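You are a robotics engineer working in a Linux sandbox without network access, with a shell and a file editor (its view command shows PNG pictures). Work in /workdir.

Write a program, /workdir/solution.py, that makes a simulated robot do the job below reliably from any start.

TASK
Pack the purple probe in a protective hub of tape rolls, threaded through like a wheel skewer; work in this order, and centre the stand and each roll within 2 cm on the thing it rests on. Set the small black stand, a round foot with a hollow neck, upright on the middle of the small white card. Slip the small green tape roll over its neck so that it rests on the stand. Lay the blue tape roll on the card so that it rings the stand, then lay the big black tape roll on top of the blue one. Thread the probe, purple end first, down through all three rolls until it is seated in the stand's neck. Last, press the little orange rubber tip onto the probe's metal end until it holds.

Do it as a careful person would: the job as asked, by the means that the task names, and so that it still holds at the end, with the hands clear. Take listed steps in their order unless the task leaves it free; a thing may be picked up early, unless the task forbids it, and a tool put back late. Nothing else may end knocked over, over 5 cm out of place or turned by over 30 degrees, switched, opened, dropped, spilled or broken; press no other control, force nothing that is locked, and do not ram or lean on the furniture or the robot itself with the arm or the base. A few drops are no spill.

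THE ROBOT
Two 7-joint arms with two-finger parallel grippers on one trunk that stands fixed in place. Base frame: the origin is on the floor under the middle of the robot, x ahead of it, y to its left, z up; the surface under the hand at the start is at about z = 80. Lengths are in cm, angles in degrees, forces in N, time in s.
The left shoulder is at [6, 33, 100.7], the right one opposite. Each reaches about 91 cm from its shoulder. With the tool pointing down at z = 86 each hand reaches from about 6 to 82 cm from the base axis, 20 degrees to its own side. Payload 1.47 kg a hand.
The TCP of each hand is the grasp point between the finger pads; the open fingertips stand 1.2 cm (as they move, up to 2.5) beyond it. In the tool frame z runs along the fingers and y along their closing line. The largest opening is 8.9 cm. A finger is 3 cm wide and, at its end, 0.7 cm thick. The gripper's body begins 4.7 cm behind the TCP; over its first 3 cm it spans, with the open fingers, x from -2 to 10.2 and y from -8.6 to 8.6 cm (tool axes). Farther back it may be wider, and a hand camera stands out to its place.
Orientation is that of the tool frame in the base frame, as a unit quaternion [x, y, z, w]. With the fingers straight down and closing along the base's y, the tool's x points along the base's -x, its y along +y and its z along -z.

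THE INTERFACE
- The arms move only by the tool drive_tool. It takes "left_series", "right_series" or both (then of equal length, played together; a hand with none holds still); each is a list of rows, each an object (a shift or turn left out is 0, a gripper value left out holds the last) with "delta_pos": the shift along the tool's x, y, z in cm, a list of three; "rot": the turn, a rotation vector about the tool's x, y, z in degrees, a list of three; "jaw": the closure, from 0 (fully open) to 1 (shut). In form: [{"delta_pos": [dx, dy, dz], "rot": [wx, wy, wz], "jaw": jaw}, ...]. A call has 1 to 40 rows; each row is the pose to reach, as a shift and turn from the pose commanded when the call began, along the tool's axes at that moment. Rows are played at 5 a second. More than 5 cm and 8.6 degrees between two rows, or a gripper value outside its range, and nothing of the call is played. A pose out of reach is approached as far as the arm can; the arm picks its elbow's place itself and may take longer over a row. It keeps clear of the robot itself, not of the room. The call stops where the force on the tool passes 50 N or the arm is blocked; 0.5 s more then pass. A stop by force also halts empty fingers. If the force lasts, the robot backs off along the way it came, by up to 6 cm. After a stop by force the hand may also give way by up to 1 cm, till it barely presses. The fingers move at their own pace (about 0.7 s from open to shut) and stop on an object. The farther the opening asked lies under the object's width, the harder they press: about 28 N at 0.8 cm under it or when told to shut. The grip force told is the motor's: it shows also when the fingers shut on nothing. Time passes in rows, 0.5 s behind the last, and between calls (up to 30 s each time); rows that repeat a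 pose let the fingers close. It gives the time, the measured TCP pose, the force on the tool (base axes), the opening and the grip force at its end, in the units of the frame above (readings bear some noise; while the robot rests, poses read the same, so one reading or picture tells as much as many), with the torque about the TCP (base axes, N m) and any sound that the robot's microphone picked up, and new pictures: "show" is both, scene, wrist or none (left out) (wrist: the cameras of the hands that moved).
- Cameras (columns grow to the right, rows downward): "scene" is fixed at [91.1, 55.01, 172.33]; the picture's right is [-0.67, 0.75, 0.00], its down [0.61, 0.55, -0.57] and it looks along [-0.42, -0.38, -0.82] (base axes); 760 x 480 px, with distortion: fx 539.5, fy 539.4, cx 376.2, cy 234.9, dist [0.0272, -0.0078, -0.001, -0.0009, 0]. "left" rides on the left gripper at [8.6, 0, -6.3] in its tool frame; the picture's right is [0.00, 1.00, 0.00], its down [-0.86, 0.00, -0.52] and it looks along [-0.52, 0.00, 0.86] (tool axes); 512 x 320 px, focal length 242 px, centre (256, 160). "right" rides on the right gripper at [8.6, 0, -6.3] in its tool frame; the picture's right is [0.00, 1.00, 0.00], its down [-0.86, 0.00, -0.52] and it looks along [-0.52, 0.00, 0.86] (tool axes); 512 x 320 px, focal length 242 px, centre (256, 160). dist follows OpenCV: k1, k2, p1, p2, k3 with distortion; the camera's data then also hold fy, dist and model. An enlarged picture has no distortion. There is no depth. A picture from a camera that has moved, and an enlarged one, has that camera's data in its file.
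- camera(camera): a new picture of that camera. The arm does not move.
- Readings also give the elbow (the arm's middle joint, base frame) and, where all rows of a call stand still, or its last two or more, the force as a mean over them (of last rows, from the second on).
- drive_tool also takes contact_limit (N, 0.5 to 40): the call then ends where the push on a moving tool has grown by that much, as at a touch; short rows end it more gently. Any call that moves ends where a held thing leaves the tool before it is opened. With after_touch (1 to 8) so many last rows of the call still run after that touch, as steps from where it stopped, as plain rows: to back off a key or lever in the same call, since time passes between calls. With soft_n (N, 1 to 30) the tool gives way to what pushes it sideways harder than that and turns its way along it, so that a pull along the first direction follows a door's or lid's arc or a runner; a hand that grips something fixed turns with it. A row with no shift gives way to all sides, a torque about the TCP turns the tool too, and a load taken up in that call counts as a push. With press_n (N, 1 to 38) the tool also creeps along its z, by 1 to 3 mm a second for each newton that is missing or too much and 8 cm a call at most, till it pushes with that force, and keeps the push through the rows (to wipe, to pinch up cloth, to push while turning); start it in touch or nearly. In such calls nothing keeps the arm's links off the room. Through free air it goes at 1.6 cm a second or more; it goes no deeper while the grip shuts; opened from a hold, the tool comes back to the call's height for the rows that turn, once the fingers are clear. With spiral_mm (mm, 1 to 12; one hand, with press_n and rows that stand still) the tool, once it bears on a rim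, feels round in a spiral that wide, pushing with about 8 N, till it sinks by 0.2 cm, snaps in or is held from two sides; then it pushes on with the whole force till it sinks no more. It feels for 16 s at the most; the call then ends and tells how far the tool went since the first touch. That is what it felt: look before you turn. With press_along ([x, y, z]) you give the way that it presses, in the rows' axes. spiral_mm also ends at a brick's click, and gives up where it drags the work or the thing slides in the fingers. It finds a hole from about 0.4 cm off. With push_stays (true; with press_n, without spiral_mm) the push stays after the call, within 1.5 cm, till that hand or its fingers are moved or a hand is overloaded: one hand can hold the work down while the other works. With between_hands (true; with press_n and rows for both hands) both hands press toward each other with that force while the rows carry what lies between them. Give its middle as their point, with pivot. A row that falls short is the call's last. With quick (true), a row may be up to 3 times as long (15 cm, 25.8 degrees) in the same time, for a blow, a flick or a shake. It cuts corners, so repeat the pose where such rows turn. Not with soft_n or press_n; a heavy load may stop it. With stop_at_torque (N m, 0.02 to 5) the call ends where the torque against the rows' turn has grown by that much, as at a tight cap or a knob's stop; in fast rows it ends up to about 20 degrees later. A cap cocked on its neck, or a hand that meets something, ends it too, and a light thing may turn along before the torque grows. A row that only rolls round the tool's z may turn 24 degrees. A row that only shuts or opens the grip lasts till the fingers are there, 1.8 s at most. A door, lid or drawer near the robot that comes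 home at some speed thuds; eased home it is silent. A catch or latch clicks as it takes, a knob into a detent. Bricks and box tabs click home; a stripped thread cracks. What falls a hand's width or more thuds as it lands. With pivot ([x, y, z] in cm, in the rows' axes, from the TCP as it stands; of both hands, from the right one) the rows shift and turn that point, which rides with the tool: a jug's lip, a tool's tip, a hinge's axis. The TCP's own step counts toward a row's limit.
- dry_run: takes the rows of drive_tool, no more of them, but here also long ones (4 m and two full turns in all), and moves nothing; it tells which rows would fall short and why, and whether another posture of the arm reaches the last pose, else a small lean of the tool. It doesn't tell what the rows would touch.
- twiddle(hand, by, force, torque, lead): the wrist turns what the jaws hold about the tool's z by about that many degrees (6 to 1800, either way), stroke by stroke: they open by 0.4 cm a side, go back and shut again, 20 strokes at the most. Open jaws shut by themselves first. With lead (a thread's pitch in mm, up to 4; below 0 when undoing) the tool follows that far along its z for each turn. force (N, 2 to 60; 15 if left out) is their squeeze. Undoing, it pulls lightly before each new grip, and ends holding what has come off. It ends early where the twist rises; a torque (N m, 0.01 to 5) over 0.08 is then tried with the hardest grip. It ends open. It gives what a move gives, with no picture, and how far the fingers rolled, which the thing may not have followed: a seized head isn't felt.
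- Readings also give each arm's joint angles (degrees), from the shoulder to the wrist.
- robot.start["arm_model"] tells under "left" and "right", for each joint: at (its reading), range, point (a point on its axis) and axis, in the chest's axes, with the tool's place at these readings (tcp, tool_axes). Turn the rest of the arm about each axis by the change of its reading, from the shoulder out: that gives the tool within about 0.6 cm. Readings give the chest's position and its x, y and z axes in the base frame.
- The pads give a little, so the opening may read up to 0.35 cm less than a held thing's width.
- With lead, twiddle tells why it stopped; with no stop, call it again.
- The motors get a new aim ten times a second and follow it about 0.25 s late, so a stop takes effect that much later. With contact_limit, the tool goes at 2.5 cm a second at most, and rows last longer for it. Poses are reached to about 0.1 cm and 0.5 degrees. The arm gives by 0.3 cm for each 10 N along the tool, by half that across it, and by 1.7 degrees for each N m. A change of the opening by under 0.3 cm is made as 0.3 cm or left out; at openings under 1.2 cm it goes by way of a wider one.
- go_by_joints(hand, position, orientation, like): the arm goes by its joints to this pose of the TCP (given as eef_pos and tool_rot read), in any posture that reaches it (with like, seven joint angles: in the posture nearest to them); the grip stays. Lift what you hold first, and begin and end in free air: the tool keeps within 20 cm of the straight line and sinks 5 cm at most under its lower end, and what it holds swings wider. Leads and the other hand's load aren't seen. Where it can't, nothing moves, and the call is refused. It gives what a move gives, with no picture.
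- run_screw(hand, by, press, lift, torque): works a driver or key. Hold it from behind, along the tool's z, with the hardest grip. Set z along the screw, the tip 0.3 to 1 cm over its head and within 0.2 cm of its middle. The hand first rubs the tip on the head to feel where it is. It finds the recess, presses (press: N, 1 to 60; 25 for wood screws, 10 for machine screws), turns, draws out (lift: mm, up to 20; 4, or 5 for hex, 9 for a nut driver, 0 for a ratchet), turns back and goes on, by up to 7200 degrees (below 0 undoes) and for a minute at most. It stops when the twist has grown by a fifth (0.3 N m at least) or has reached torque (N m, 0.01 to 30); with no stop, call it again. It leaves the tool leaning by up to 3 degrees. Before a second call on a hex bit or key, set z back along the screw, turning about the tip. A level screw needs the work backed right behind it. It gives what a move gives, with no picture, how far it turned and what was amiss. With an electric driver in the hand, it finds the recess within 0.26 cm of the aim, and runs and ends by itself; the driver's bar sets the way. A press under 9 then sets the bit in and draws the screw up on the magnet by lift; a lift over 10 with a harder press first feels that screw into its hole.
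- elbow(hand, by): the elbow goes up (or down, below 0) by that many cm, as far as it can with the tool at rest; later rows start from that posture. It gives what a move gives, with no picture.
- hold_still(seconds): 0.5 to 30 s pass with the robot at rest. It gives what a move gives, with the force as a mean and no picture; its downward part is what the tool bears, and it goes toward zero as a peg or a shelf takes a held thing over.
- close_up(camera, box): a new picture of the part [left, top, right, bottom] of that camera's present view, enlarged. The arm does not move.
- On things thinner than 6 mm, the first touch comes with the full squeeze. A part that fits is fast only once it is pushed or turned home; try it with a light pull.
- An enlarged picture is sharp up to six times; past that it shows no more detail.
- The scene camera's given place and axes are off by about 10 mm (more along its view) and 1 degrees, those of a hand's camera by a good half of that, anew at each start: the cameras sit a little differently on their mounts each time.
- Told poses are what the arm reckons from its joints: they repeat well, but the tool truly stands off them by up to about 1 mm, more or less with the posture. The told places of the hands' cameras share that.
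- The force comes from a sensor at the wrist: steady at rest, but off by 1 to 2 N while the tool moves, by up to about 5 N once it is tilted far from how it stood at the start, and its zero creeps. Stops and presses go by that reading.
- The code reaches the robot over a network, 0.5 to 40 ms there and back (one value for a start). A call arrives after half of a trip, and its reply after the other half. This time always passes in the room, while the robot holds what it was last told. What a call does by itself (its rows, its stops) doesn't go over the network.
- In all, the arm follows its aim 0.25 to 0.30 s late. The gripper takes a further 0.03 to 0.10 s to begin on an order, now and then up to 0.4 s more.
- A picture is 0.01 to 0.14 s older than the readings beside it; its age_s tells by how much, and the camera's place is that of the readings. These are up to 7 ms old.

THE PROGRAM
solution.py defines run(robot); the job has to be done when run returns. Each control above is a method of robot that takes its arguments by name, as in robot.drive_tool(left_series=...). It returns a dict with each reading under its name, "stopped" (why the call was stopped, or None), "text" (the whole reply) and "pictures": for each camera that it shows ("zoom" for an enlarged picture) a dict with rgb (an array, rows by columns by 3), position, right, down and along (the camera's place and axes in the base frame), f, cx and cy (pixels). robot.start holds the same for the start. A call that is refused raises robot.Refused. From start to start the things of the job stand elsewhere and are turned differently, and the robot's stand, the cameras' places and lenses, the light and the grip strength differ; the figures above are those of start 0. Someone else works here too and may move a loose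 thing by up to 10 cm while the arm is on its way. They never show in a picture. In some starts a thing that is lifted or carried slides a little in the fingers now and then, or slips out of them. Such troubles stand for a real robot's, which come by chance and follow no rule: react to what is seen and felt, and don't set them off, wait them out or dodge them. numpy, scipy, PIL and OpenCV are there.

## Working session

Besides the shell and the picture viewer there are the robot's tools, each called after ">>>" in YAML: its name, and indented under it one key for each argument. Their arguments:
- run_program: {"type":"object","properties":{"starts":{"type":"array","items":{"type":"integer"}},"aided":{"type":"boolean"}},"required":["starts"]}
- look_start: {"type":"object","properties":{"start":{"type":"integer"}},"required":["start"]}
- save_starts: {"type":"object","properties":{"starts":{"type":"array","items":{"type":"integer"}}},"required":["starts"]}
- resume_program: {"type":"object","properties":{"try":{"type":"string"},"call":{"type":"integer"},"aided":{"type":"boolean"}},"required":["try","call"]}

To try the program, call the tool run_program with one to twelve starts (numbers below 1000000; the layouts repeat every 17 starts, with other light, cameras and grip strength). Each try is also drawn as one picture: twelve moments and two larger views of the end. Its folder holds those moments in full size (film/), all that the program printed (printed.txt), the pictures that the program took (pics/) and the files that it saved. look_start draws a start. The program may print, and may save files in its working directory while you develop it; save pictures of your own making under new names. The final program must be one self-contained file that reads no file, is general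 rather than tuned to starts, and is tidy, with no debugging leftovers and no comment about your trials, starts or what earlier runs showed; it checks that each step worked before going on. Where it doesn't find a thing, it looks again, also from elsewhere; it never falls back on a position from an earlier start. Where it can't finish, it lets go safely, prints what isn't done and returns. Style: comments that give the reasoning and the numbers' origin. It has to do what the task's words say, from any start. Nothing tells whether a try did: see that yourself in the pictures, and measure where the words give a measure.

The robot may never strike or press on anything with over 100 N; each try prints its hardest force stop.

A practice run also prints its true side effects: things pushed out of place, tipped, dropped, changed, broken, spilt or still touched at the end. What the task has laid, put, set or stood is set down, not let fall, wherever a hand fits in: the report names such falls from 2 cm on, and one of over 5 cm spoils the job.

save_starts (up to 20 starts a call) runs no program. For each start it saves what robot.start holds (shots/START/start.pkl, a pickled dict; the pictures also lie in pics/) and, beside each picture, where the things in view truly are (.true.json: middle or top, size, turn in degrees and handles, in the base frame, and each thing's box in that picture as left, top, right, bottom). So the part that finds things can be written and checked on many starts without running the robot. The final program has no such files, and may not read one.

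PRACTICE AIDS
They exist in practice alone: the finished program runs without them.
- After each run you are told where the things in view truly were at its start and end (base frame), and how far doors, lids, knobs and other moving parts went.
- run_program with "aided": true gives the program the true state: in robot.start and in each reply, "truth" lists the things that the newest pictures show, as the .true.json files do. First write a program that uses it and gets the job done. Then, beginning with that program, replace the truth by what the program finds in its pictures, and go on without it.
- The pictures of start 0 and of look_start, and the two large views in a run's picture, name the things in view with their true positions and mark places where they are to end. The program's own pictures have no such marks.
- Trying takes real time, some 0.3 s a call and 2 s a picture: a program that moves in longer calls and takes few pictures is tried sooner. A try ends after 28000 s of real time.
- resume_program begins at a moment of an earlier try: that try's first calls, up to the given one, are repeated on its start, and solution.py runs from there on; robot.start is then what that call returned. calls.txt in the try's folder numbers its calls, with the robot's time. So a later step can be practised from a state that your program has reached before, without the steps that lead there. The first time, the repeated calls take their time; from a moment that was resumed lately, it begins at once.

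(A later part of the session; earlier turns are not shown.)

>>> run_program:
  starts: [183,124,16,126,116,20]

```text
start 183: the program ran to its end; ended at 769 s after 408 calls; force stops 0; side effects: probe stand tipped; insulating tape tipped; probe on the floor; probe/cap on the floor; duct tape on the floor; log card was pushed out of place; picture: runs/051_start183/film.png
truly, at the start (base frame, cm): probe stand middle [71.5, -0.3, 82.7], turned 135.0 degrees; test log card middle [53.0, -4.8, 80.0], turned 51.0 degrees; insulating tape middle [57.2, 11.3, 80.9], turned -84.0 degrees; masking tape middle [57.5, 42.7, 81.2], turned 77.0 degrees; duct tape middle [56.7, -39.1, 82.4], turned -18.0 degrees; touch probe middle [45.6, -20.0, 80.8], turned -90.0 degrees; probe stand well top [71.5, -0.3, 80.8], turned 135.0 degrees; rubber tip middle [63.0, -12.0, 81.1], turned -90.0 degrees; plus jog button middle [69.2, 27.3, 85.6], slid to -0.0 (shut 0.0, open 0.4); minus jog button middle [69.2, 31.3, 85.6], slid to -0.0 (shut 0.0, open 0.4)
truly, at the end (base frame, cm): probe stand middle [58.2, 8.8, 83.6], turned -49.0 degrees; test log card middle [57.8, -9.0, 80.0], turned 55.0 degrees; insulating tape middle [58.5, 9.0, 83.2], turned -36.0 degrees; masking tape middle [59.2, 9.9, 81.2], turned 174.0 degrees; touch probe middle [12.2, -27.4, 0.8], turned -24.0 degrees; probe stand well top [59.6, 10.2, 83.4], turned -49.0 degrees
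truly, parts that move: plus jog button slides from 0 (shut) to 4 (open) mm: -0 at the start, -0 to -0 on the way, -0 at the end; minus jog button slides from 0 (shut) to 4 (open) mm: -0 at the start, -0 to -0 on the way, -0 at the end; meter switch turns from 0 (shut) to 60 (open) degrees: 60 at the start, 60 to 60 on the way, 60 at the end; turntable turns from 0 (shut) to 90 (open) degrees: 90 at the start, 90 to 90 on the way, 90 at the end; force plate slides from 0 (shut) to 0 (open) mm: -0 at the start, -0 to -0 on the way, -0 at the end; log button slides from 0 (shut) to 4 (open) mm: -0 at the start, -0 to -0 on the way, -0 at the end; tare button slides from 0 (shut) to 4 (open) mm: -0 at the start, -0 to -0 on the way, -0 at the end; stop knob slides from 0 (shut) to 8 (open) mm: 0 at the start, 0 to 0 on the way, 0 at the end
set the stand on the card: done
slip the green roll over its neck: done
lay the blue roll round the stand: done
lay the black roll on the blue one: done
the probe does not go down onto the stand; trying again
seat the probe in the neck: done
press the rubber tip onto the probe: not yet
the right hand did not get where it should; trying again
the rubber tip slipped out of the fingers; trying again
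the probe's end is not to be made out; trying again
Stopped: the rubber tip is nowhere to be seen.
Not done: seat the probe in the neck; press the rubber tip onto the probe.

start 124: the program ran to its end; ended at 331 s after 169 calls; force stops 0; side effects: none; picture: runs/051_start124/film.png
truly, at the start (base frame, cm): probe stand middle [69.5, -1.4, 82.7], turned 80.0 degrees; test log card middle [51.6, 3.2, 80.0], turned -73.0 degrees; insulating tape middle [62.0, 26.2, 80.9], turned 18.0 degrees; masking tape middle [47.5, 18.0, 81.2], turned -102.0 degrees; duct tape middle [47.7, -31.5, 82.4], turned -128.0 degrees; touch probe middle [45.6, -20.0, 80.8], turned -90.0 degrees; probe stand well top [69.5, -1.4, 80.8], turned 80.0 degrees; plus jog button middle [69.2, 27.3, 85.6], slid to -0.0 (shut 0.0, open 0.4); minus jog button middle [69.2, 31.3, 85.6], slid to -0.0 (shut 0.0, open 0.4); stop knob middle [74.3, 24.9, 87.9], slid to 0.0 (shut 0.0, open 0.8); sweep button middle [69.2, 35.7, 85.6], slid to -0.0 (shut 0.0, open 0.4); rubber tip middle [63.0, -12.0, 81.1], turned -90.0 degrees; home button middle [69.2, 39.7, 85.6], slid to -0.0 (shut 0.0, open 0.4); speed dial middle [73.9, 37.3, 86.1], turned to 40.0 degrees (shut -40.0, open 40.0); angle dial middle [78.1, 30.7, 86.1], turned to 120.0 degrees (shut -120.0, open 120.0); go button middle [69.2, 43.7, 85.6], slid to -0.0 (shut 0.0, open 0.4)
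truly, at the end (base frame, cm): probe stand middle [51.6, 3.2, 82.8], turned 86.0 degrees; test log card middle [51.6, 3.2, 80.0], turned -73.0 degrees; insulating tape middle [51.9, 3.0, 82.3], turned 17.0 degrees; masking tape middle [51.4, 3.4, 81.3], turned -98.0 degrees; duct tape middle [51.7, 3.4, 85.0], turned -123.0 degrees; touch probe middle [51.7, 3.3, 87.3], turned -30.0 degrees
truly, parts that move: plus jog button slides from 0 (shut) to 4 (open) mm: -0 at the start, -0 to -0 on the way, -0 at the end; minus jog button slides from 0 (shut) to 4 (open) mm: -0 at the start, -0 to -0 on the way, -0 at the end; stop knob slides from 0 (shut) to 8 (open) mm: 0 at the start, 0 to 0 on the way, 0 at the end; sweep button slides from 0 (shut) to 4 (open) mm: -0 at the start, -0 to -0 on the way, -0 at the end; home button slides from 0 (shut) to 4 (open) mm: -0 at the start, -0 to -0 on the way, -0 at the end; speed dial turns from -40 (shut) to 40 (open) degrees: 40 at the start, 40 to 40 on the way, 40 at the end; angle dial turns from -120 (shut) to 120 (open) degrees: 120 at the start, 120 to 120 on the way, 120 at the end; go button slides from 0 (shut) to 4 (open) mm: -0 at the start, -0 to -0 on the way, -0 at the end
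set the stand on the card: done
slip the green roll over its neck: done
lay the blue roll round the stand: done
lay the black roll on the blue one: done
seat the probe in the neck: done
press the rubber tip onto the probe: done
All steps are done.

start 16: the program ran to its end; ended at 371 s after 189 calls; force stops 0; side effects: none; picture: runs/051_start16/film.png
truly, at the start (base frame, cm): probe stand middle [75.1, 5.5, 82.7], turned -130.0 degrees; test log card middle [54.2, 17.6, 80.0], turned -113.0 degrees; insulating tape middle [64.6, 42.5, 80.9], turned 93.0 degrees; masking tape middle [68.7, 19.9, 81.2], turned 75.0 degrees; duct tape middle [53.0, -44.6, 82.4], turned 162.0 degrees; touch probe middle [50.6, -10.0, 80.8], turned -90.0 degrees; probe stand well top [75.1, 5.5, 80.8], turned -130.0 degrees; rubber tip middle [68.0, -2.0, 81.1], turned -90.0 degrees; log button middle [73.7, -23.5, 85.2], slid to -0.0 (shut 0.0, open 0.4); meter switch middle [76.3, -16.7, 85.7], turned to 60.0 degrees (shut 0.0, open 60.0); tare button middle [77.5, -21.3, 85.2], slid to -0.0 (shut 0.0, open 0.4); clear button middle [77.5, -25.7, 85.2], slid to -0.0 (shut 0.0, open 0.4); unit dial middle [76.3, -30.3, 85.7], turned to -40.0 degrees (shut -40.0, open 40.0); plus jog button middle [74.2, 37.3, 85.6], slid to -0.0 (shut 0.0, open 0.4); minus jog button middle [74.2, 41.3, 85.6], slid to -0.0 (shut 0.0, open 0.4); stop knob middle [79.3, 34.9, 87.9], slid to 0.0 (shut 0.0, open 0.8)
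truly, at the end (base frame, cm): probe stand middle [54.3, 17.7, 82.8], turned -123.0 degrees; test log card middle [54.2, 17.6, 80.0], turned -113.0 degrees; insulating tape middle [54.5, 17.7, 82.3], turned 40.0 degrees; masking tape middle [54.1, 17.5, 81.3], turned 76.0 degrees; duct tape middle [54.1, 17.5, 85.0], turned -177.0 degrees; touch probe middle [54.3, 17.7, 87.3], turned -150.0 degrees; probe stand well top [54.3, 17.7, 80.9], turned -123.0 degrees; rubber tip middle [54.3, 17.7, 93.8], turned -39.0 degrees
truly, parts that move: log button slides from 0 (shut) to 4 (open) mm: -0 at the start, -0 to -0 on the way, -0 at the end; meter switch turns from 0 (shut) to 60 (open) degrees: 60 at the start, 60 to 60 on the way, 60 at the end; tare button slides from 0 (shut) to 4 (open) mm: -0 at the start, -0 to -0 on the way, -0 at the end; clear button slides from 0 (shut) to 4 (open) mm: -0 at the start, -0 to -0 on the way, -0 at the end; unit dial turns from -40 (shut) to 40 (open) degrees: -40 at the start, -40 to -40 on the way, -40 at the end; plus jog button slides from 0 (shut) to 4 (open) mm: -0 at the start, -0 to -0 on the way, -0 at the end; minus jog button slides from 0 (shut) to 4 (open) mm: -0 at the start, -0 to -0 on the way, -0 at the end; stop knob slides from 0 (shut) to 8 (open) mm: 0 at the start, 0 to 0 on the way, 0 at the end
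set the stand on the card: done
slip the green roll over its neck: done
lay the blue roll round the stand: done
lay the black roll on the blue one: done
seat the probe in the neck: done
Stopped: the rubber tip sits on the probe but was not seen to hold.
Not done: press the rubber tip onto the probe.

start 126: the program ran to its end; ended at 308 s after 160 calls; force stops 0; side effects: none; picture: runs/051_start126/film.png
truly, at the start (base frame, cm): probe stand middle [62.0, 6.7, 82.7], turned 70.0 degrees; test log card middle [41.4, -2.7, 80.0], turned -73.0 degrees; insulating tape middle [46.2, 16.0, 80.9], turned -137.0 degrees; masking tape middle [44.0, 35.7, 81.2], turned 147.0 degrees; duct tape middle [50.1, -46.1, 82.4], turned -144.0 degrees; touch probe middle [40.6, -20.0, 80.8], turned -90.0 degrees; probe stand well top [62.0, 6.7, 80.8], turned 70.0 degrees; rubber tip middle [58.0, -12.0, 81.1], turned -90.0 degrees; meter switch middle [66.3, -26.7, 85.7], turned to 60.0 degrees (shut 0.0, open 60.0); log button middle [63.7, -33.5, 85.2], slid to -0.0 (shut 0.0, open 0.4); plus jog button middle [64.2, 27.3, 85.6], slid to -0.0 (shut 0.0, open 0.4); tare button middle [67.5, -31.3, 85.2], slid to -0.0 (shut 0.0, open 0.4); minus jog button middle [64.2, 31.3, 85.6], slid to -0.0 (shut 0.0, open 0.4); sweep button middle [64.2, 35.7, 85.6], slid to -0.0 (shut 0.0, open 0.4); clear button middle [67.5, -35.7, 85.2], slid to -0.0 (shut 0.0, open 0.4); stop knob middle [69.3, 24.9, 87.9], slid to 0.0 (shut 0.0, open 0.8)
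truly, at the end (base frame, cm): probe stand middle [41.7, -2.8, 82.8], turned 78.0 degrees; test log card middle [41.4, -2.7, 80.0], turned -73.0 degrees; insulating tape middle [41.9, -3.0, 82.3], turned -135.0 degrees; masking tape middle [41.3, -2.6, 81.3], turned 147.0 degrees; duct tape middle [41.9, -2.8, 85.0], turned -140.0 degrees; touch probe middle [41.5, -2.9, 87.3], turned -59.0 degrees; go button middle [64.2, 43.7, 85.6], slid to -0.0 (shut 0.0, open 0.4); home button middle [64.2, 39.7, 85.6], slid to -0.0 (shut 0.0, open 0.4); sweep button middle [64.2, 35.7, 85.6], slid to -0.0 (shut 0.0, open 0.4); 20 g test weight middle [64.0, -51.3, 81.9], turned -90.0 degrees; 50 g test weight middle [64.0, -54.1, 82.2], turned -90.0 degrees; log button middle [63.7, -33.5, 85.2], slid to -0.0 (shut 0.0, open 0.4); unit dial middle [66.3, -40.3, 85.7], turned to -40.0 degrees (shut -40.0, open 40.0); 100 g test weight middle [64.0, -57.5, 82.6], turned -90.0 degrees; minus jog button middle [64.2, 31.3, 85.6], slid to -0.0 (shut 0.0, open 0.4); 200 g test weight middle [64.0, -61.5, 83.1], turned -90.0 degrees
truly, parts that move: meter switch turns from 0 (shut) to 60 (open) degrees: 60 at the start, 60 to 60 on the way, 60 at the end; log button slides from 0 (shut) to 4 (open) mm: -0 at the start, -0 to -0 on the way, -0 at the end; plus jog button slides from 0 (shut) to 4 (open) mm: -0 at the start, -0 to -0 on the way, -0 at the end; tare button slides from 0 (shut) to 4 (open) mm: -0 at the start, -0 to -0 on the way, -0 at the end; minus jog button slides from 0 (shut) to 4 (open) mm: -0 at the start, -0 to -0 on the way, -0 at the end; sweep button slides from 0 (shut) to 4 (open) mm: -0 at the start, -0 to -0 on the way, -0 at the end; clear button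 slides from 0 (shut) to 4 (open) mm: -0 at the start, -0 to -0 on the way, -0 at the end; stop knob slides from 0 (shut) to 8 (open) mm: 0 at the start, 0 to 0 on the way, 0 at the end
set the stand on the card: done
slip the green roll over its neck: done
lay the blue roll round the stand: done
lay the black roll on the blue one: done
seat the probe in the neck: done
press the rubber tip onto the probe: done
All steps are done.

start 116: the program ran to its end; ended at 314 s after 161 calls; force stops 0; side effects: none; picture: runs/051_start116/film.png
truly, at the start (base frame, cm): probe stand middle [70.4, 4.5, 82.7], turned -111.0 degrees; test log card middle [47.1, 4.8, 80.0], turned 170.0 degrees; insulating tape middle [57.9, 17.4, 80.9], turned -24.0 degrees; masking tape middle [54.3, 32.1, 81.2], turned -44.0 degrees; duct tape middle [52.1, -36.7, 82.4], turned 45.0 degrees; touch probe middle [45.6, -15.0, 80.8], turned -90.0 degrees; probe stand well top [70.4, 4.5, 80.8], turned -111.0 degrees; plus jog button middle [69.2, 32.3, 85.6], slid to -0.0 (shut 0.0, open 0.4); minus jog button middle [69.2, 36.3, 85.6], slid to -0.0 (shut 0.0, open 0.4); stop knob middle [74.3, 29.9, 87.9], slid to 0.0 (shut 0.0, open 0.8); sweep button middle [69.2, 40.7, 85.6], slid to -0.0 (shut 0.0, open 0.4); rubber tip middle [63.0, -7.0, 81.1], turned -90.0 degrees; home button middle [69.2, 44.7, 85.6], slid to -0.0 (shut 0.0, open 0.4); log button middle [68.7, -28.5, 85.2], slid to -0.0 (shut 0.0, open 0.4); meter switch middle [71.3, -21.7, 85.7], turned to 60.0 degrees (shut 0.0, open 60.0); speed dial middle [73.9, 42.3, 86.1], turned to 40.0 degrees (shut -40.0, open 40.0)
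truly, at the end (base frame, cm): probe stand middle [47.3, 4.5, 82.8], turned -117.0 degrees; test log card middle [47.1, 4.8, 80.0], turned 171.0 degrees; insulating tape middle [47.4, 4.6, 82.3], turned -18.0 degrees; masking tape middle [47.1, 4.7, 81.3], turned -43.0 degrees; duct tape middle [47.3, 4.6, 85.0], turned 47.0 degrees; touch probe middle [47.4, 4.4, 87.3], turned -43.0 degrees
truly, parts that move: plus jog button slides from 0 (shut) to 4 (open) mm: -0 at the start, -0 to -0 on the way, -0 at the end; minus jog button slides from 0 (shut) to 4 (open) mm: -0 at the start, -0 to -0 on the way, -0 at the end; stop knob slides from 0 (shut) to 8 (open) mm: 0 at the start, 0 to 0 on the way, 0 at the end; sweep button slides from 0 (shut) to 4 (open) mm: -0 at the start, -0 to -0 on the way, -0 at the end; home button slides from 0 (shut) to 4 (open) mm: -0 at the start, -0 to -0 on the way, -0 at the end; log button slides from 0 (shut) to 4 (open) mm: -0 at the start, -0 to -0 on the way, -0 at the end; meter switch turns from 0 (shut) to 60 (open) degrees: 60 at the start, 60 to 60 on the way, 60 at the end; speed dial turns from -40 (shut) to 40 (open) degrees: 40 at the start, 40 to 40 on the way, 40 at the end
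set the stand on the card: done
slip the green roll over its neck: done
lay the blue roll round the stand: done
lay the black roll on the blue one: done
seat the probe in the neck: done
press the rubber tip onto the probe: done
All steps are done.

start 20: the program ran to its end; ended at 330 s after 168 calls; force stops 0; side effects: none; picture: runs/051_start20/film.png
truly, at the start (base frame, cm): probe stand middle [61.9, 7.3, 82.7], turned 26.0 degrees; test log card middle [39.9, -3.5, 80.0], turned 28.0 degrees; insulating tape middle [38.7, 9.3, 80.9], turned 133.0 degrees; masking tape middle [54.2, 35.9, 81.2], turned 4.0 degrees; duct tape middle [43.7, -39.3, 82.4], turned -167.0 degrees; touch probe middle [40.6, -15.0, 80.8], turned -90.0 degrees; probe stand well top [61.9, 7.3, 80.8], turned 26.0 degrees; plus jog button middle [64.2, 32.3, 85.6], slid to -0.0 (shut 0.0, open 0.4); minus jog button middle [64.2, 36.3, 85.6], slid to -0.0 (shut 0.0, open 0.4); stop knob middle [69.3, 29.9, 87.9], slid to 0.0 (shut 0.0, open 0.8); rubber tip middle [58.0, -7.0, 81.1], turned -90.0 degrees; sweep button middle [64.2, 40.7, 85.6], slid to -0.0 (shut 0.0, open 0.4); log button middle [63.7, -28.5, 85.2], slid to -0.0 (shut 0.0, open 0.4); meter switch middle [66.3, -21.7, 85.7], turned to 60.0 degrees (shut 0.0, open 60.0); home button middle [64.2, 44.7, 85.6], slid to -0.0 (shut 0.0, open 0.4); speed dial middle [68.9, 42.3, 86.1], turned to 40.0 degrees (shut -40.0, open 40.0)
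truly, at the end (base frame, cm): probe stand middle [40.1, -3.6, 82.8], turned 16.0 degrees; test log card middle [39.9, -3.5, 80.0], turned 28.0 degrees; insulating tape middle [40.3, -3.6, 82.3], turned 131.0 degrees; masking tape middle [39.7, -3.3, 81.3], turned -2.0 degrees; duct tape middle [40.2, -3.4, 85.0], turned -160.0 degrees; touch probe middle [40.2, -3.6, 87.3], turned -52.0 degrees; go button middle [64.2, 48.7, 85.6], slid to -0.0 (shut 0.0, open 0.4); home button middle [64.2, 44.7, 85.6], slid to -0.0 (shut 0.0, open 0.4); sweep button middle [64.2, 40.7, 85.6], slid to -0.0 (shut 0.0, open 0.4); minus jog button middle [64.2, 36.3, 85.6], slid to -0.0 (shut 0.0, open 0.4); plus jog button middle [64.2, 32.3, 85.6], slid to -0.0 (shut 0.0, open 0.4); weight block middle [64.0, -51.9, 80.8], turned -90.0 degrees; unit dial middle [66.3, -35.3, 85.7], turned to -40.0 degrees (shut -40.0, open 40.0); drive switch middle [68.9, 48.3, 86.1], turned to 60.0 degrees (shut 0.0, open 60.0); speed dial middle [68.9, 42.3, 86.1], turned to 40.0 degrees (shut -40.0, open 40.0)
truly, parts that move: plus jog button slides from 0 (shut) to 4 (open) mm: -0 at the start, -0 to -0 on the way, -0 at the end; minus jog button slides from 0 (shut) to 4 (open) mm: -0 at the start, -0 to -0 on the way, -0 at the end; stop knob slides from 0 (shut) to 8 (open) mm: 0 at the start, 0 to 0 on the way, 0 at the end; sweep button slides from 0 (shut) to 4 (open) mm: -0 at the start, -0 to -0 on the way, -0 at the end; log button slides from 0 (shut) to 4 (open) mm: -0 at the start, -0 to -0 on the way, -0 at the end; meter switch turns from 0 (shut) to 60 (open) degrees: 60 at the start, 60 to 60 on the way, 60 at the end; home button slides from 0 (shut) to 4 (open) mm: -0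 at the start, -0 to -0 on the way, -0 at the end; speed dial turns from -40 (shut) to 40 (open) degrees: 40 at the start, 40 to 40 on the way, 40 at the end
set the stand on the card: done
slip the green roll over its neck: done
lay the blue roll round the stand: done
lay the black roll on the blue one: done
seat the probe in the neck: done
press the rubber tip onto the probe: done
All steps are done.
```

```bash
cd /workdir; cat > dev/lg2.sh <<'EOF'
#!/bin/bash
awk "/$2/{f=1} f" /workdir/runs/$1/log.txt | sed 's/  */ /g; s/\[ /[/g; s/ \]/]/g; s/; the commanded.*//; s/stopped in row//; s/(.* hand)://; s/ J \[[^]]*\]//; s/^ *[0-9.]* c/c/; s/ fit v/ v/; s/ moved \[[^]]*\]//' | awk '$0!=p; {p=$0}' | cut -c1-150 | head -${3:-60}
EOF
chmod +x dev/lg2.sh; dev/lg2.sh 051_start183 "> set_down left|> pick probe" 400 | awk '/> pick probe/{f=1} f' | head -175
```

```text
c117 > pick probe 
c117 > plan_grasp probe 
c117 grasp left [44.12 -19.97 82.97] -0.3301657095645112 [0. -18. -0.] 8.1 4.0 cpu 0.2
c118 mv r 6 [48.32 -3.62 105.95] w 2.84 F [-0.5 0.4 -0.1] 
c119 mv r 0 [29.94 -48.02 107.99] w 2.84 F [-0.2 0.2 -0.2] 
c120 mv l 31 [41.55 -19.85 90.97] w 2.64 F [-0.5 0.6 0.6] 
c121 mv l 2 [41.48 -19.89 90.97] w 3.96 F [-0.6 0.6 0.5] 
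c122 v46 confirm probe q 0.96 [45.64 -19.99 80.77] tilt 90.0 
c122 v46 confirm probe q 0.94 [46.2 -19.99 80.2] tilt 92.3 
c123 mv l 6 contact=5 [43.23 -20.02 85.89] w 3.96 F [-0.4 0.7 0.7] 
c124 v47 confirm probe q 0.01 [44.99 -19.94 80.77] tilt 90.0 
c126 v49 confirm probe q 0.77 [50.15 -27.93 80.76] tilt 90.0 
c126 v49 confirm probe q 0.76 [50.15 -27.93 80.76] tilt 90.0 
c126 v49 confirm probe q 0.76 [50.15 -27.94 80.76] tilt 90.0 
c126 v49 confirm probe q 0.77 [50.15 -27.94 80.76] tilt 90.0 
c126 v49 confirm probe q 0.73 [49.91 -28.12 80.76] tilt 90.0 
c126 v49 confirm probe q 0.77 [50.15 -27.93 80.76] tilt 90.0 
c126 v49 confirm probe q 0.77 [50.49 -28.03 80.62] tilt 89.8 
c127 mv l 9 [40.43 -20.06 94.44] w 3.96 F [-0.4 0.7 0.8] 
c127 > plan_grasp probe 
c127 grasp right [51.29 -26.99 82.97] -140.4320947518936 [0. -18. -0.] 8.1 4.0 cpu 0.2
c128 mv l 7 [40.47 -20. 106.04] w 3.96 F [-0.6 0.7 0.7] 
c129 mv l 0 [30.05 47.99 108.02] w 3.96 F [-0.1 0. 0.3] 
c130 mv r 17 [53.3 -25.34 90.88] w 2.84 F [-0.8 -0.1 -0.5] 
c131 mv r 2 [53.3 -25.34 90.89] w 3.96 F [-0.7 0. -0.7] 
c132 v50 confirm probe q 0.68 [50.85 -27.25 80.76] tilt 90.0 
c132 v50 confirm probe q 0.74 [50.85 -27.25 80.76] tilt 90.0 
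c132 v50 confirm probe q 0.71 [50.85 -27.25 80.76] tilt 90.0 
c132 v50 confirm probe q 0.69 [50.85 -27.25 80.76] tilt 90.0 
c132 v50 confirm probe q 0.75 [50.41 -27.58 80.18] tilt 91.4 
c133 mv r 6 contact=5 [52.72 -25.66 85.85] w 3.96 F [-0.9 -0.4 -0.6] 
c134 v51 confirm probe q 0.69 [50.76 -27.32 80.75] tilt 90.0 
c134 v51 confirm probe q 0.70 [50.76 -27.32 80.75] tilt 90.0 
c134 v51 confirm probe q 0.69 [50.76 -27.32 80.75] tilt 90.0 
c134 v51 confirm probe q 0.69 [50.76 -27.31 80.75] tilt 90.0 
c134 v51 confirm probe q 0.70 [50.76 -27.32 80.75] tilt 90.0 
c134 v51 confirm probe q 0.69 [50.76 -27.32 80.75] tilt 90.0 
c134 v51 confirm probe q 0.70 [50.76 -27.32 80.75] tilt 90.0 
c134 v51 confirm probe q 0.68 [50.25 -27.72 80.33] tilt 90.9 
c134 > grab right probe 
c135 mv r 15 contact=5 [51.93 -26.43 82.99] w 3.96 F [-0.7 -0.2 -0.5] 
c136 mv r 2 [51.93 -26.43 82.99] w 1.56 F [-0.6 -0.4 -0.6] 
c137 mv r 5 [51.91 -26.4 83.97] w 1.56 F [-1. -0.3 -1.6] 
c137 -> True
c137 > set_down right 
c137 > plan_yaw right 
c137 -> 120
c137 > inspect_support right stand 
c138 mv r 25 [51.99 -2.83 102.26] w 1.56 F [-2.7 1.7 -0.6] 
c139 v52 confirm stand q 0.84 [53.13 -4.86 82.84] tilt 0.0 
c139 v52 confirm stand q 0.84 [53.11 -4.82 82.79] tilt 1.1 
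c140 mv r 5 [52. -2.94 96.27] w 1.56 F [-3.1 2. -0.8] 
c141 v53 look_in_hand probe q 0.48 [53.04 -4.95 95.04] tilt 1.5 
c142 mv r 3 [52.07 -2.84 95.93] w 1.56 F [-2.8 1.7 -0.5] 
c143 mv r 37 contact=3.0 [52.09 -2.75 92.04] w 1.56 F [-2.8 1.7 0.5]  18  TOUCH
c144 mv r 5 [52.08 -2.83 95.95] w 1.56 F [-3. 1.5 -0.8] 
c144 > plan_yaw right 
c144 -> 120
c144 > inspect_support right stand 
c145 mv r 5 [52.07 -2.86 101.97] w 1.56 F [-2.9 1.9 -0.2] 
c146 v54 confirm stand q 0.90 [53.12 -4.86 82.83] tilt 0.0 
c146 v54 confirm stand q 0.91 [53.11 -4.82 82.78] tilt 1.0 
c147 mv r 5 [52.08 -2.87 95.92] w 1.56 F [-2.7 1.8 -0.3] 
c148 v55 look_in_hand probe q 0.47 [53.12 -4.86 94.85] tilt 0.5 
c149 mv r 3 [52.06 -2.84 95.91] w 1.56 F [-2.4 1.7 -0.3] 
c150 mv r 37 contact=3.0 [52.08 -2.81 92.06] w 1.56 F [-2.8 1.7 0.6]  17  TOUCH
c151 mv r 5 [52.08 -2.87 95.89] w 1.56 F [-2.6 1.7 -0.6] 
c151 > plan_yaw right 
c151 -> 120
c151 > inspect_support right stand 
c152 mv r 5 [52.07 -2.95 101.91] w 1.56 F [-2.7 1.6 -0.3] 
c153 v56 confirm stand q 0.90 [53.13 -4.87 82.83] tilt 0.0 
c153 v56 confirm stand q 0.90 [53.12 -4.82 82.82] tilt 1.0 
c154 mv r 5 [52.04 -2.83 95.79] w 1.56 F [-2.8 1.6 -0.8] 
c155 v57 look_in_hand probe q 0.48 [53.09 -4.84 94.68] tilt 0.2 
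c156 mv r 3 [52.36 -2.84 95.9] w 1.56 F [-3. 1.9 -0.4] 
c157 mv r 37 contact=3.0 [52.39 -2.89 93.11] w 1.56 F [-2.2 1.9 0.6]  14  TOUCH
c158 mv r 4 [52.39 -2.82 95.91] w 1.56 F [-3. 1.9 -0.8] 
c158 > plan_yaw right 
c158 -> 120
c158 > inspect_support right stand 
c159 mv r 5 [52.06 -2.9 101.89] w 1.56 F [-2.6 1.7 -0.5] 
c160 v58 confirm stand q 0.88 [53.17 -4.85 82.83] tilt 0.0 
c160 v58 confirm stand q 0.89 [53.16 -4.81 82.79] tilt 1.0 
c161 mv r 5 [52.12 -2.88 95.88] w 1.56 F [-2.8 1.8 -0.4] 
c162 v59 look_in_hand probe q 0.49 [53.16 -4.86 94.81] tilt 0.1 
c163 mv r 3 [52.28 -2.65 95.88] w 1.56 F [-2.8 1.4 -0.5] 
c164 mv r 37 contact=3.0 [52.26 -2.56 93.13] w 1.56 F [-2.8 1.5 0.8]  13  TOUCH
c165 mv r 4 [52.28 -2.62 95.8] w 1.56 F [-2.8 1.6 -0.5] 
c165 > plan_yaw right 
c165 -> 120
c165 > inspect_support right stand 
c166 mv r 5 [52.18 -2.98 101.9] w 1.56 F [-2.8 1.7 -0.2] 
c167 v60 confirm stand q 0.89 [53.13 -4.87 82.83] tilt 0.0 
c167 v60 confirm stand q 0.87 [53.13 -4.84 82.79] tilt 0.9 
c168 mv r 5 [52.08 -2.83 95.88] w 1.56 F [-2.6 1.9 -0.6] 
c169 v61 look_in_hand probe q 0.46 [53.09 -4.8 94.79] tilt 0.5 
c170 mv r 3 [51.99 -2.63 95.8] w 1.56 F [-2.6 1.8 -0.4] 
c171 mv r 37 contact=3.0 [51.97 -2.65 92.05] w 1.56 F [-2.6 1.3 0.7]  17  TOUCH
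c172 mv r 5 [51.94 -2.64 95.83] w 1.56 F [-2.7 1.6 -0.5] 
c172 > plan_yaw right 
c172 -> 120
c172 > inspect_support right stand 
c173 mv r 5 [52.14 -2.91 101.92] w 1.56 F [-3. 1.6 0.] 
c174 v62 confirm stand q 0.90 [53.16 -4.86 82.83] tilt 0.0 
c174 v62 confirm stand q 0.91 [53.15 -4.82 82.81] tilt 1.0 
c175 mv r 5 [52.11 -2.86 95.79] w 1.56 F [-3. 1.6 -0.3] 
c176 v63 look_in_hand probe q 0.47 [53.1 -4.83 94.72] tilt 0.2 
c177 mv r 3 [51.92 -2.92 95.87] w 1.56 F [-3. 1.6 -0.5] 
c178 mv r 37 contact=3.0 [51.9 -2.88 92.05] w 1.56 F [-2.7 1.5 0.7]  18  TOUCH
c179 mv r 5 [51.86 -2.93 95.82] w 1.56 F [-3.1 1.7 -0.3] 
c179 > plan_yaw right 
c179 -> 120
c179 > inspect_support right stand 
c180 mv r 5 [52.11 -2.91 101.84] w 1.56 F [-2.8 1.8 -0.6] 
c181 v64 confirm stand q 0.90 [53.14 -4.89 82.83] tilt 0.0 
c181 v64 confirm stand q 0.89 [53.13 -4.85 82.8] tilt 1.0 
c182 mv r 5 [52.12 -2.9 95.83] w 1.56 F [-2.9 1.8 -0.4] 
c183 v65 look_in_hand probe q 0.47 [53.1 -4.84 94.78] tilt 0.2 
c184 mv r 3 [51.99 -3.24 95.82] w 1.56 F [-2.7 1.8 -0.6] 
c185 mv r 37 contact=3.0 [51.97 -3.16 93.08] w 1.56 F [-2.7 1.6 0.4]  13  TOUCH
c186 mv r 4 [51.99 -3.27 95.83] w 1.56 F [-2.6 1.5 -0.4] 
c186 > plan_yaw right 
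c186 -> 120
c186 > inspect_support right stand 
c187 mv r 5 [52.13 -2.92 101.83] w 1.56 F [-2.8 1.7 -0.5] 
c188 v66 confirm stand q 0.91 [53.12 -4.85 82.83] tilt 0.0 
c188 v66 confirm stand q 0.91 [53.11 -4.81 82.8] tilt 1.0 
c189 mv r 5 [52.19 -2.9 95.79] w 1.56 F [-3. 1.8 -0.6] 
c190 v67 look_in_hand probe q 0.47 [53.2 -4.86 94.74] tilt 0.2 
c191 mv r 3 [52.28 -3.12 95.87] w 1.56 F [-2.8 1.8 -0.6] 
c192 mv r 37 contact=3.0 [52.28 -3.14 95.7] w 1.56 F [-2.4 1.8 0.5]  3  TOUCH
c193 mv r 3 [52.27 -3.14 95.83] w 1.56 F [-2.7 1.7 -0.3] 
c193 < set_down RAISED Setback('the probe does not go down onto the stand')
c193 > put_down right
c194 mv r 25 [44.09 12.32 86.37] w 1.56 F [-0.8 -0.2 -0.4] 
c195 mv r 22 contact=3.0 [44.25 12.41 83.] w 1.56 F [-0.2 -0.2 0.4]  17  TOUCH
c195 > release right
c196 mv r 2 [44.25 12.41 83.] w 3.2 F [-0.6 -0.1 0.3] 
c197 mv r 9 [46.47 11.1 91.66] w 3.2 F [-0.7 0.1 0.2] 
c197 > search probe
c198 mv r 8 [46.4 11.06 105.86] w 3.2 F [-0.4 -0.1 0.1] 
c199 mv r 0 [29.97 -48.07 108.03] w 3.2 F [-0.5 0.2 0.1] 
c200 mv l 17 [38.88 12.87 108.03] w 3.96 F [-0.7 1. 0.9] 
c201 > examine probe 
c202 mv l 4 [37.48 13.93 106.07] w 3.96 F [-0.5 0.8 1.1] 
c205 mv l 13 [29.05 15.72 102.74] w 3.96 F [-0.8 1. 1.2] 
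c208 mv l 20 [32.32 5.36 102.87] w 3.96 F [-0.7 1.2 1.1] 
c211 mv l 4 [32.32 5.39 106.04] w 3.96 F [-1. 1.2 1.1] 
c212 mv l 0 [49.25 10.09 106.] w 3.96 F [-0.1 0. 0.4] 
c213 mv l 3 [49.12 10.03 104.98] w 3.96 F [0.3 0.1 0.4] 
c216 mv l 10 [43.8 26.6 102.82] w 3.96 F [0.8 1.4 0.1] 
c218 v78 examine probe q 0.71 [40.15 14.78 80.78] tilt 90.0 
c218 v78 examine probe q 0.62 [43.28 12.99 80.79] tilt 89.8 
c218 v78 examine probe q 0.62 [43.28 12.99 80.78] tilt 89.8 
c218 agree 0.77
c218 agree 0.67
c218 -> True
c218 > pick probe 
c218 > plan_grasp probe 
c218 grasp right [38.86 15.52 82.97] -29.724382933074587 [-0. -18. -0.] 8.1 4.0 cpu 0.2
c219 mv l 4 [43.8 26.64 106.01] w 3.96 F [0.6 1.3 -0.1] 
c220 mv l 0 [30. 47.99 107.97] w 3.96 F [0.2 -0.1 0.4] 
c221 mv r 29 [36.67 16.76 90.87] w 3.2 F [-1.1 0.6 0.1] 
c222 mv r 2 [36.66 16.76 90.86] w 4.0 F [-0.7 0.5 0.4] 
c223 v79 confirm probe q 0.92 [40.06 14.67 80.77] tilt 90.0 
c223 v79 confirm probe q 0.93 [40.57 14.36 80.21] tilt 91.4 
c224 mv r 6 contact=5 [37.92 15.92 85.85] w 4.0 F [-0.8 0.6 0.6] 
c225 v80 confirm probe q 0.98 [40.09 14.65 80.76] tilt 90.0 
c225 v80 confirm probe q 0.98 [40.23 14.57 80.65] tilt 90.1 
c225 > grab right probe 
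c226 mv r 15 contact=5 [38.79 15.39 83.] w 4.0 F [-1.1 0.7 0.6] 
c227 mv r 2 [38.84 15.3 83.] w 1.6 F [-0.8 0.6 0.7] 
c228 mv r 5 [38.87 15.39 83.95] w 1.6 F [-0.8 0.3 -0.2] 
c228 -> True
```

```bash
cd /workdir; dev/lg2.sh 051_start16 "> press_on" 60
```

```text
c150 > press_on right 
c150 > plan_yaw right 
c150 -> 0
c151 mv r 17 [53.99 17.61 98.86] w 1.6 F [0.2 0.1 0.] 
c152 v56 look_in_hand rubber tip q 0.97 [54.15 17.73 97.14] tilt 0.4 
c153 v57 sight_probe probe q 0.95 [54.26 17.75 87.31] tilt 0.0 
c154 mv r 4 [54.04 17.71 97.] w 1.6 F [0.2 0.2 0.] 
c155 mv r 3 [54.09 17.62 97.01] w 1.6 F [0.2 0.1 -0.1] 
c156 mv r 21 contact=11.286 [54.11 17.76 96.49] w 1.6 F [0.4 0.1 1.1]  13  TOUCH
c157 v58 look_in_hand rubber tip q 1.00 [54.33 17.88 94.79] tilt 0.4 
c158 mv r 3 [54.09 17.6 96.99] w 1.6 F [0.1 0.1 -0.2] 
c159 v59 sight_probe probe q 0.90 [54.24 17.77 87.31] tilt 0.0 
c160 mv r 3 [54.02 17.68 96.97] w 1.6 F [0.1 0.1 -0.2] 
c161 mv r 21 contact=11.172 [54.05 17.66 96.53] w 1.6 F [0.3 0.1 1.1]  13  TOUCH
c162 v60 look_in_hand rubber tip q 0.98 [54.29 17.8 94.81] tilt 0.5 
c163 mv r 3 [54.09 17.68 96.95] w 1.6 F [0.3 0.2 -0.2] 
c164 v61 sight_probe probe q 0.90 [54.29 17.74 87.31] tilt 0.0 
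c165 mv r 3 [54. 17.6 97.06] w 1.6 F [0.2 0.2 -0.3] 
c166 mv r 21 contact=11.057999999999998 [54.09 17.69 95.62] w 1.6 F [0.2 0.1 1.4]  19  TOUCH
c167 v62 look_in_hand rubber tip q 1.00 [54.3 17.83 93.93] tilt 0.4 
c168 mv r 13 contact=16 [54.11 17.68 95.46] w 1.6 F [0.2 -0.4 15.5] 
c169 mv r 6 [54.1 17.67 95.46] w 1.6 F [0.6 0. 5.9] 
c169 > tip_holds right
c170 v63 sight_probe probe q 0.89 [54.32 17.8 87.31] tilt 0.0 
c171 mv r 5 [54.05 17.58 95.48] w 1.6 F [0.2 0.2 0.8] 
c172 v64 sight_probe probe q 0.82 [54.28 17.71 87.31] tilt 0.1 
c172 v64 sight_probe probe q 0.82 [54.27 17.71 87.33] tilt 0.1 
c172 v64 sight_probe probe q 0.82 [54.27 17.71 87.32] tilt 0.1 
c173 mv r 4 contact=3.0 [54.07 17.62 95.48] w 1.6 F [0.3 -0.1 0.1]  3  TOUCH
c173 -> False
c174 mv r 14 contact=20 [54.22 17.84 95.4] w 1.6 F [0.1 -1. 18.9] 
c175 mv r 7 [54.08 17.71 95.42] w 1.6 F [0.6 -0.2 5.6] 
c175 > tip_holds right
c176 v65 sight_probe probe q 0.91 [54.34 17.82 87.31] tilt 0.0 
c177 mv r 5 [54.08 17.71 95.43] w 1.6 F [0.6 0.2 0.4] 
c178 v66 sight_probe probe q 0.88 [54.35 17.82 87.31] tilt 0.1 
c178 v66 sight_probe probe q 0.88 [54.34 17.82 87.32] tilt 0.1 
c179 mv r 4 contact=3.0 [54.1 17.73 95.43] w 1.6 F [0.4 0.1 0.5]  3  TOUCH
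c179 -> False
c180 mv r 17 contact=25 [54.26 17.92 95.24] w 1.6 F [-0.1 -1.2 20.6] 
c181 mv r 8 [54.15 17.82 95.24] w 1.6 F [0.5 -0.4 7.7] 
c181 > tip_holds right
c182 v67 sight_probe probe q 0.85 [54.4 17.9 87.31] tilt 0.0 
c182 v67 sight_probe probe q 0.84 [54.4 17.91 87.31] tilt 0.0 
c183 mv r 5 [54.17 17.82 95.25] w 1.6 F [0.6 0. 2.5] 
c184 v68 sight_probe probe q 0.96 [54.44 17.9 87.32] tilt 0.1 
c184 v68 sight_probe probe q 0.96 [54.43 17.9 87.33] tilt 0.1 
c185 mv r 4 contact=3.0 [54.1 17.82 95.24] w 1.6 F [0.2 -0.6 5.] 
c185 -> False
c185 > release right
c186 mv r 2 [54.1 17.8 95.25] w 3.2 F [0.3 0.1 -0.1] 
c187 mv r 9 [51.6 17.66 103.4] w 3.2 F [0.3 0. -0.1] 
c187 < press_on RAISED Stuck('the rubber tip sits on the probe but was not seen to hold')
c188 mv r 4 [51.59 17.65 106.] w 3.2 F [0.3 0. -0.2] 
c189 mv r 0 [30.11 -48. 108.04] w 3.2 F [0.5 0.1 -0.1] 
```

```bash
cd /workdir; dev/lg2.sh 051_start183 "c228 -> True" 135
```

```text
(no output)
```

View /workdir/runs/051_start183/film.png

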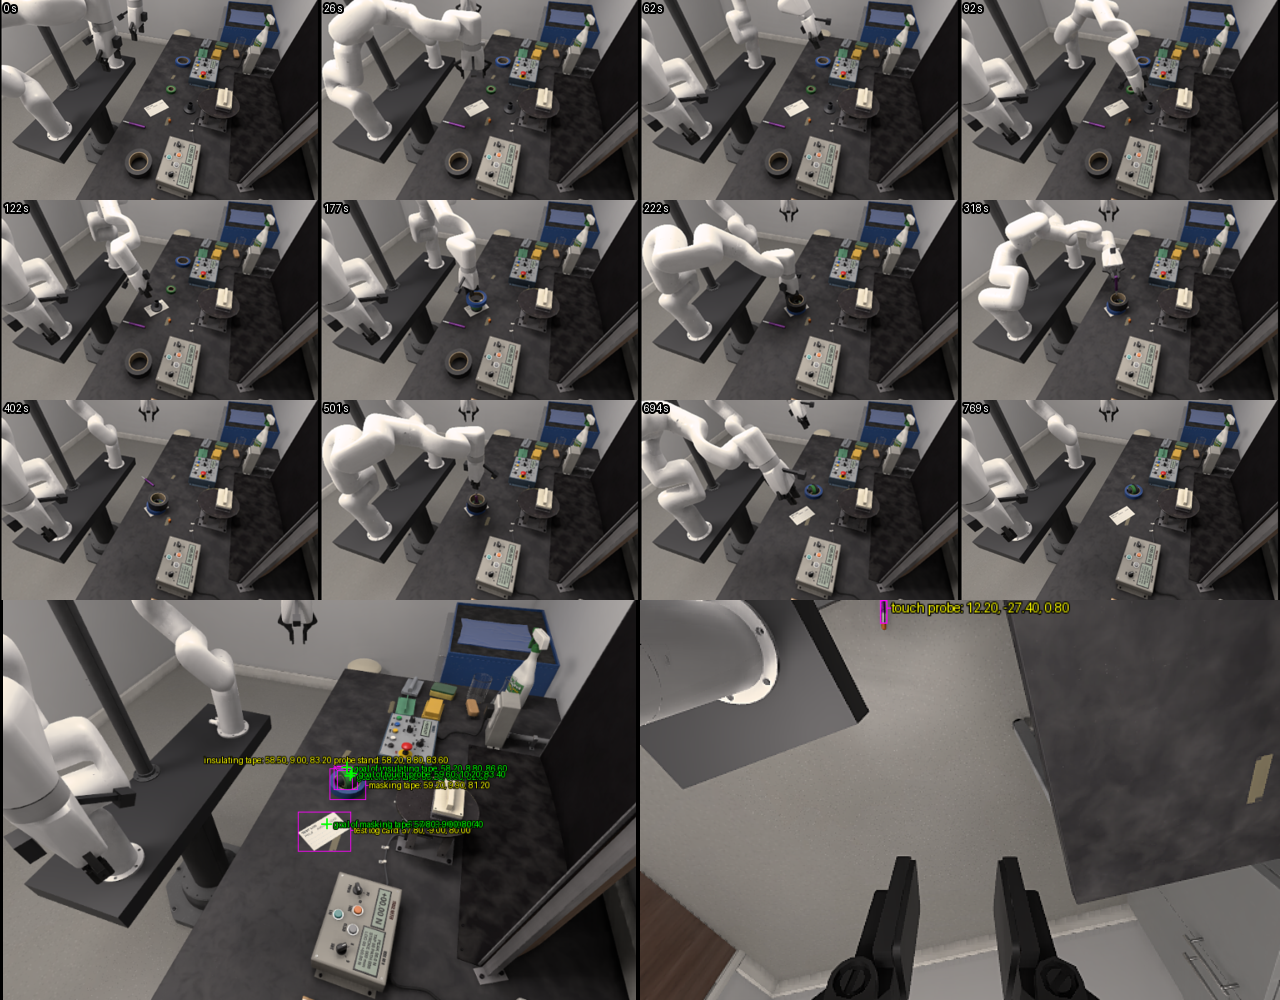

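```bash
cd /workdir; dev/lg2.sh 051_start183 "> pick rubber" 125
```

```text
c237 > pick rubber tip 
c237 > plan_grasp rubber tip 
c237 grasp right [63.11 -12.1 82.77] -180.50541994509373 [-0. 0. 0.] 1.45 3.5 cpu 3.3
c238 mv r 23 [63.11 -12.04 91.16] w 3.2 F [-0.7 -0.1 -0.1] 
c239 mv r 2 [63.11 -12.05 91.16] w 3.52 F [-0.7 0. 0.] 
c240 v84 confirm rubber tip q 1.00 [62.9 -12.11 81.05] tilt 0.0 
c240 v84 confirm rubber tip q 1.00 [62.8 -12.1 80.87] tilt 0.9 
c241 mv r 6 contact=5 [62.89 -12.14 85.41] w 3.48 F [-0.3 0.2 0.4] 
c242 v85 confirm rubber tip q 1.00 [62.9 -12.09 81.04] tilt 0.0 
c242 v85 confirm rubber tip q 1.00 [62.74 -12.09 80.87] tilt 3.3 
c242 > grab right rubber tip 
c243 mv r 13 contact=5 [62.93 -12.06 82.72] w 3.48 F [-0.3 0.3 0.3] 
c244 mv r 2 [62.92 -12.06 82.72] w 1.6 F [-0.4 0.2 0.2] 
c245 mv r 5 [62.91 -12.11 83.76] w 1.6 F [-0.5 0.4 0.2] 
c245 -> True
c245 > press_on right 
c245 > plan_yaw right 
c245 -> 180
c246 mv r 14 [53.08 -4.7 98.7] w 1.6 F [-0.6 -0.1 0.7] 
c247 v86 look_in_hand rubber tip q 1.00 [52.99 -4.79 97.06] tilt 0.6 
c248 v87 sight_probe probe q 0.94 [52.93 -4.78 87.28] tilt 0.0 
c249 mv r 4 [53.05 -4.72 96.89] w 1.6 F [-0.4 0. 0.2] 
c250 mv r 21 contact=11.856 [53.11 -4.61 95.41] w 1.6 F [-0.6 0.3 2.2]  18  TOUCH
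c251 v88 look_in_hand rubber tip q 1.00 [53.07 -4.69 93.8] tilt 0.4 
c252 mv r 13 contact=16 [53.17 -4.53 94.66] w 1.6 F [-1. -0.8 13.7] 
c253 mv r 5 [53.05 -4.62 94.67] w 1.6 F [0. 0.2 2.9] 
c253 > tip_holds right
c254 v89 sight_probe probe q 0.97 [53.03 -4.73 87.28] tilt 0.0 
c254 v89 sight_probe probe q 0.96 [53.03 -4.73 87.28] tilt 0.0 
c255 mv r 5 [52.99 -4.66 95.06] w 1.6 F [-0.5 0.1 -0.2] 
c256 v90 sight_probe probe q 0.49 [53. -4.75 87.28] tilt 0.1 
c256 v90 sight_probe probe q 0.51 [52.99 -4.75 87.28] tilt 0.1 
c256 v90 sight_probe probe q 0.98 [52.93 -4.77 87.68] tilt 0.1 
c257 mv r 5 contact=3.0 [53.07 -4.62 94.68] w 1.6 F [-0.4 0. 0.4]  4  TOUCH
c257 -> True
c257 > release right
c258 mv r 2 [53.07 -4.62 94.68] w 3.2 F [-0.5 -0.1 0.5] 
c259 mv r 9 [53.04 -4.69 103.64] w 3.2 F [-0.3 0.3 0.2] 
c260 v91 confirm rubber tip q 0.92 [52.51 -4.72 93.08] tilt 0.3 
c260 v91 confirm rubber tip q 1.00 [52.86 -4.73 93.62] tilt 0.6 
c260 > pick rubber tip 
c260 > plan_grasp rubber tip 
c260 grasp right [52.51 -4.72 94.8] -182.6515571991968 [0.19 -0.19 -0.] 1.45 3.5 cpu 1.8
c261 mv r 3 [52.52 -4.75 103.24] w 3.2 F [-0.7 0.4 0.3] 
c262 mv r 2 [52.54 -4.74 103.23] w 3.48 F [-0.6 0. 0.4] 
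c263 v92 confirm rubber tip q 0.90 [52.52 -4.69 93.08] tilt 0.3 
c263 v92 confirm rubber tip q 1.00 [52.9 -4.72 93.67] tilt 0.3 
c264 mv r 6 contact=5 [52.55 -4.71 97.46] w 3.48 F [-0.6 0.3 0.1] 
c265 v93 confirm rubber tip q 0.69 [52.29 -4.64 93.08] tilt 0.3 
c265 v93 confirm rubber tip q 0.70 [52.29 -4.64 93.08] tilt 0.3 
c265 v93 confirm rubber tip q 0.69 [52.29 -4.65 93.08] tilt 0.3 
c265 v93 confirm rubber tip q 0.69 [52.28 -4.65 93.08] tilt 0.3 
c265 v93 confirm rubber tip q 1.00 [52.85 -4.71 93.63] tilt 1.0 
c265 > grab right rubber tip 
c266 mv r 11 contact=5 [52.84 -4.69 95.35] w 3.48 F [-0.4 0.2 0.6] 
c267 mv r 2 [52.84 -4.69 95.35] w 1.6 F [-0.4 0.1 0.5] 
c268 mv r 5 [52.9 -4.68 96.35] w 1.6 F [-0.5 0.4 -0.4] 
c268 -> True
c268 > press_on right 
c268 > plan_yaw right 
c268 -> 180
c269 mv r 3 [52.96 -4.78 98.72] w 1.6 F [-0.6 0.1 -0.6] 
c270 v94 look_in_hand rubber tip q 1.00 [52.97 -4.87 97.02] tilt 0.4 
c271 v95 sight_probe probe q 0.58 [52.88 -4.86 87.28] tilt 0.0 
c271 v95 sight_probe probe q 0.59 [52.38 -4.81 87.28] tilt 0.0 
c271 > put_down right
c272 mv r 13 [45.26 9.89 93.24] w 2.48 F [-1.6 -3. 8.3]  8  the held thing left the tool
c272 < put_down RAISED Setback('the right hand did not get where it should')
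c272 < press_on RAISED Setback('the right hand did not get where it should')
c272 > put_down right
c273 mv r 6 [43.22 13.11 85.9] w 1.52 F [-1.2 1.3 2.5] 
c274 mv r 21 contact=3.0 [43.33 12.89 85.78] w 1.52 F [0. 0.2 0.6]  3  TOUCH
c274 > release right
c275 mv r 2 [43.27 13.05 85.77] w 3.12 F [-0.6 0.4 0.4] 
c276 mv r 9 [43.3 12.88 94.8] w 3.08 F [-0.7 -0.1 -0.1] 
c276 > search rubber tip
c277 mv r 7 [43.37 12.92 105.94] w 3.08 F [-0.5 0.2 0.3] 
c278 mv r 0 [29.97 -48.06 108.02] w 3.08 F [-0.6 0.3 0.1] 
c279 mv l 17 [38.9 12.85 108.11] w 3.96 F [-1.1 1.2 1.1] 
c280 > examine rubber tip 
c281 mv l 4 [40.3 13.92 106.11] w 3.96 F [-1. 0.9 0.9] 
c284 mv l 13 [31.78 15.44 102.71] w 3.96 F [-1.1 1. 1.1] 
c287 mv l 4 [31.77 15.46 105.95] w 3.96 F [-1.1 1.1 0.8] 
c288 mv l 0 [37.47 -0.11 105.97] w 3.96 F [-0.2 0.6 0.5] 
c289 mv l 5 [37.31 -0.2 100.69] w 3.96 F [-0.3 0.6 0.8] 
c292 mv l 12 [52.03 6.28 103.98] w 3.96 F [-0.3 -0.3 0.3] 
c295 mv l 10 [46.54 22.98 104.71] w 3.96 F [-0.6 0.6 0.4] 
c297 v106 examine rubber tip q 0.97 [44.23 13.78 86.08] tilt 79.2 
c297 v106 examine rubber tip q 0.97 [44.23 13.78 86.07] tilt 79.2 
c297 v106 examine rubber tip q 0.97 [44.23 13.78 86.07] tilt 79.1 
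c297 v106 examine rubber tip q 0.97 [44.23 13.78 86.08] tilt 79.1 
c297 agree 0.97
c297 -> True
c297 > pick rubber tip 
c297 > plan_grasp rubber tip 
c297 grasp left [42.74 13.83 87.93] -182.00504532628173 [-0. 54.21 -0.] 1.45 3.5 cpu 0.4
c298 mv l 0 [35.88 14.06 105.99] w 3.96 F [-0.7 1.9 1.1] 
c299 mv l 8 [35.92 14.09 92.84] w 3.96 F [-0.8 2. 1.1] 
c300 mv l 2 [35.93 14.09 92.87] w 3.44 F [-1.1 2. 1.] 
c301 v107 confirm rubber tip q 1.00 [44.25 13.78 86.07] tilt 79.2 
c301 v107 confirm rubber tip q 1.00 [44.24 13.78 86.08] tilt 78.6 
c302 mv l 7 contact=5 [41.07 13.89 89.15] w 3.44 F [-0.9 1.8 1.] 
c303 v108 confirm rubber tip q 1.00 [44.22 13.75 86.07] tilt 79.2 
c303 v108 confirm rubber tip q 1.00 [44.22 13.75 86.08] tilt 78.5 
c303 > grab left rubber tip 
c304 mv l 11 contact=5 [42.75 13.73 87.92] w 3.44 F [-0.8 1.7 1.] 
c305 mv l 2 [42.74 13.73 87.92] w 1.6 F [-0.8 1.6 1.1] 
c306 mv l 5 [42.76 13.72 88.92] w 1.6 F [-0.6 1.6 0.2] 
c306 -> True
c306 > press_on left 
c306 > plan_yaw left 
c306 -> 225
c307 mv l 18 [54.12 -3.57 98.86] w 1.6 F [1. 0. -1.4] 
c308 v109 look_in_hand rubber tip q 1.00 [53. -4.78 97.] tilt 1.2 
c309 v110 sight_probe probe q 0.34 [52.6 -4.73 87.28] tilt 0.0 
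c309 v110 sight_probe probe q 0.36 [52.04 -4.93 87.28] tilt 0.0 
c309 > put_down left
c310 mv l 13 [44.6 13.76 86.53] w 0.0 F [1.2 -0.2 -0.4]  13  the held thing left the tool
c311 mv l 2 [44.58 13.76 86.5] w 3.48 F [0.9 0.5 -0.7] 
c311 < put_down RAISED Setback('the rubber tip slipped out of the fingers')
c311 < press_on RAISED Setback('the rubber tip slipped out of the fingers')
c311 > search rubber tip
c312 mv l 14 [38.81 12.95 108.13] w 3.48 F [-0.9 1. 0.6] 
c313 > examine rubber tip 
c314 mv l 5 [37.01 7.87 106.03] w 3.48 F [-0.9 1.1 0.7] 
```

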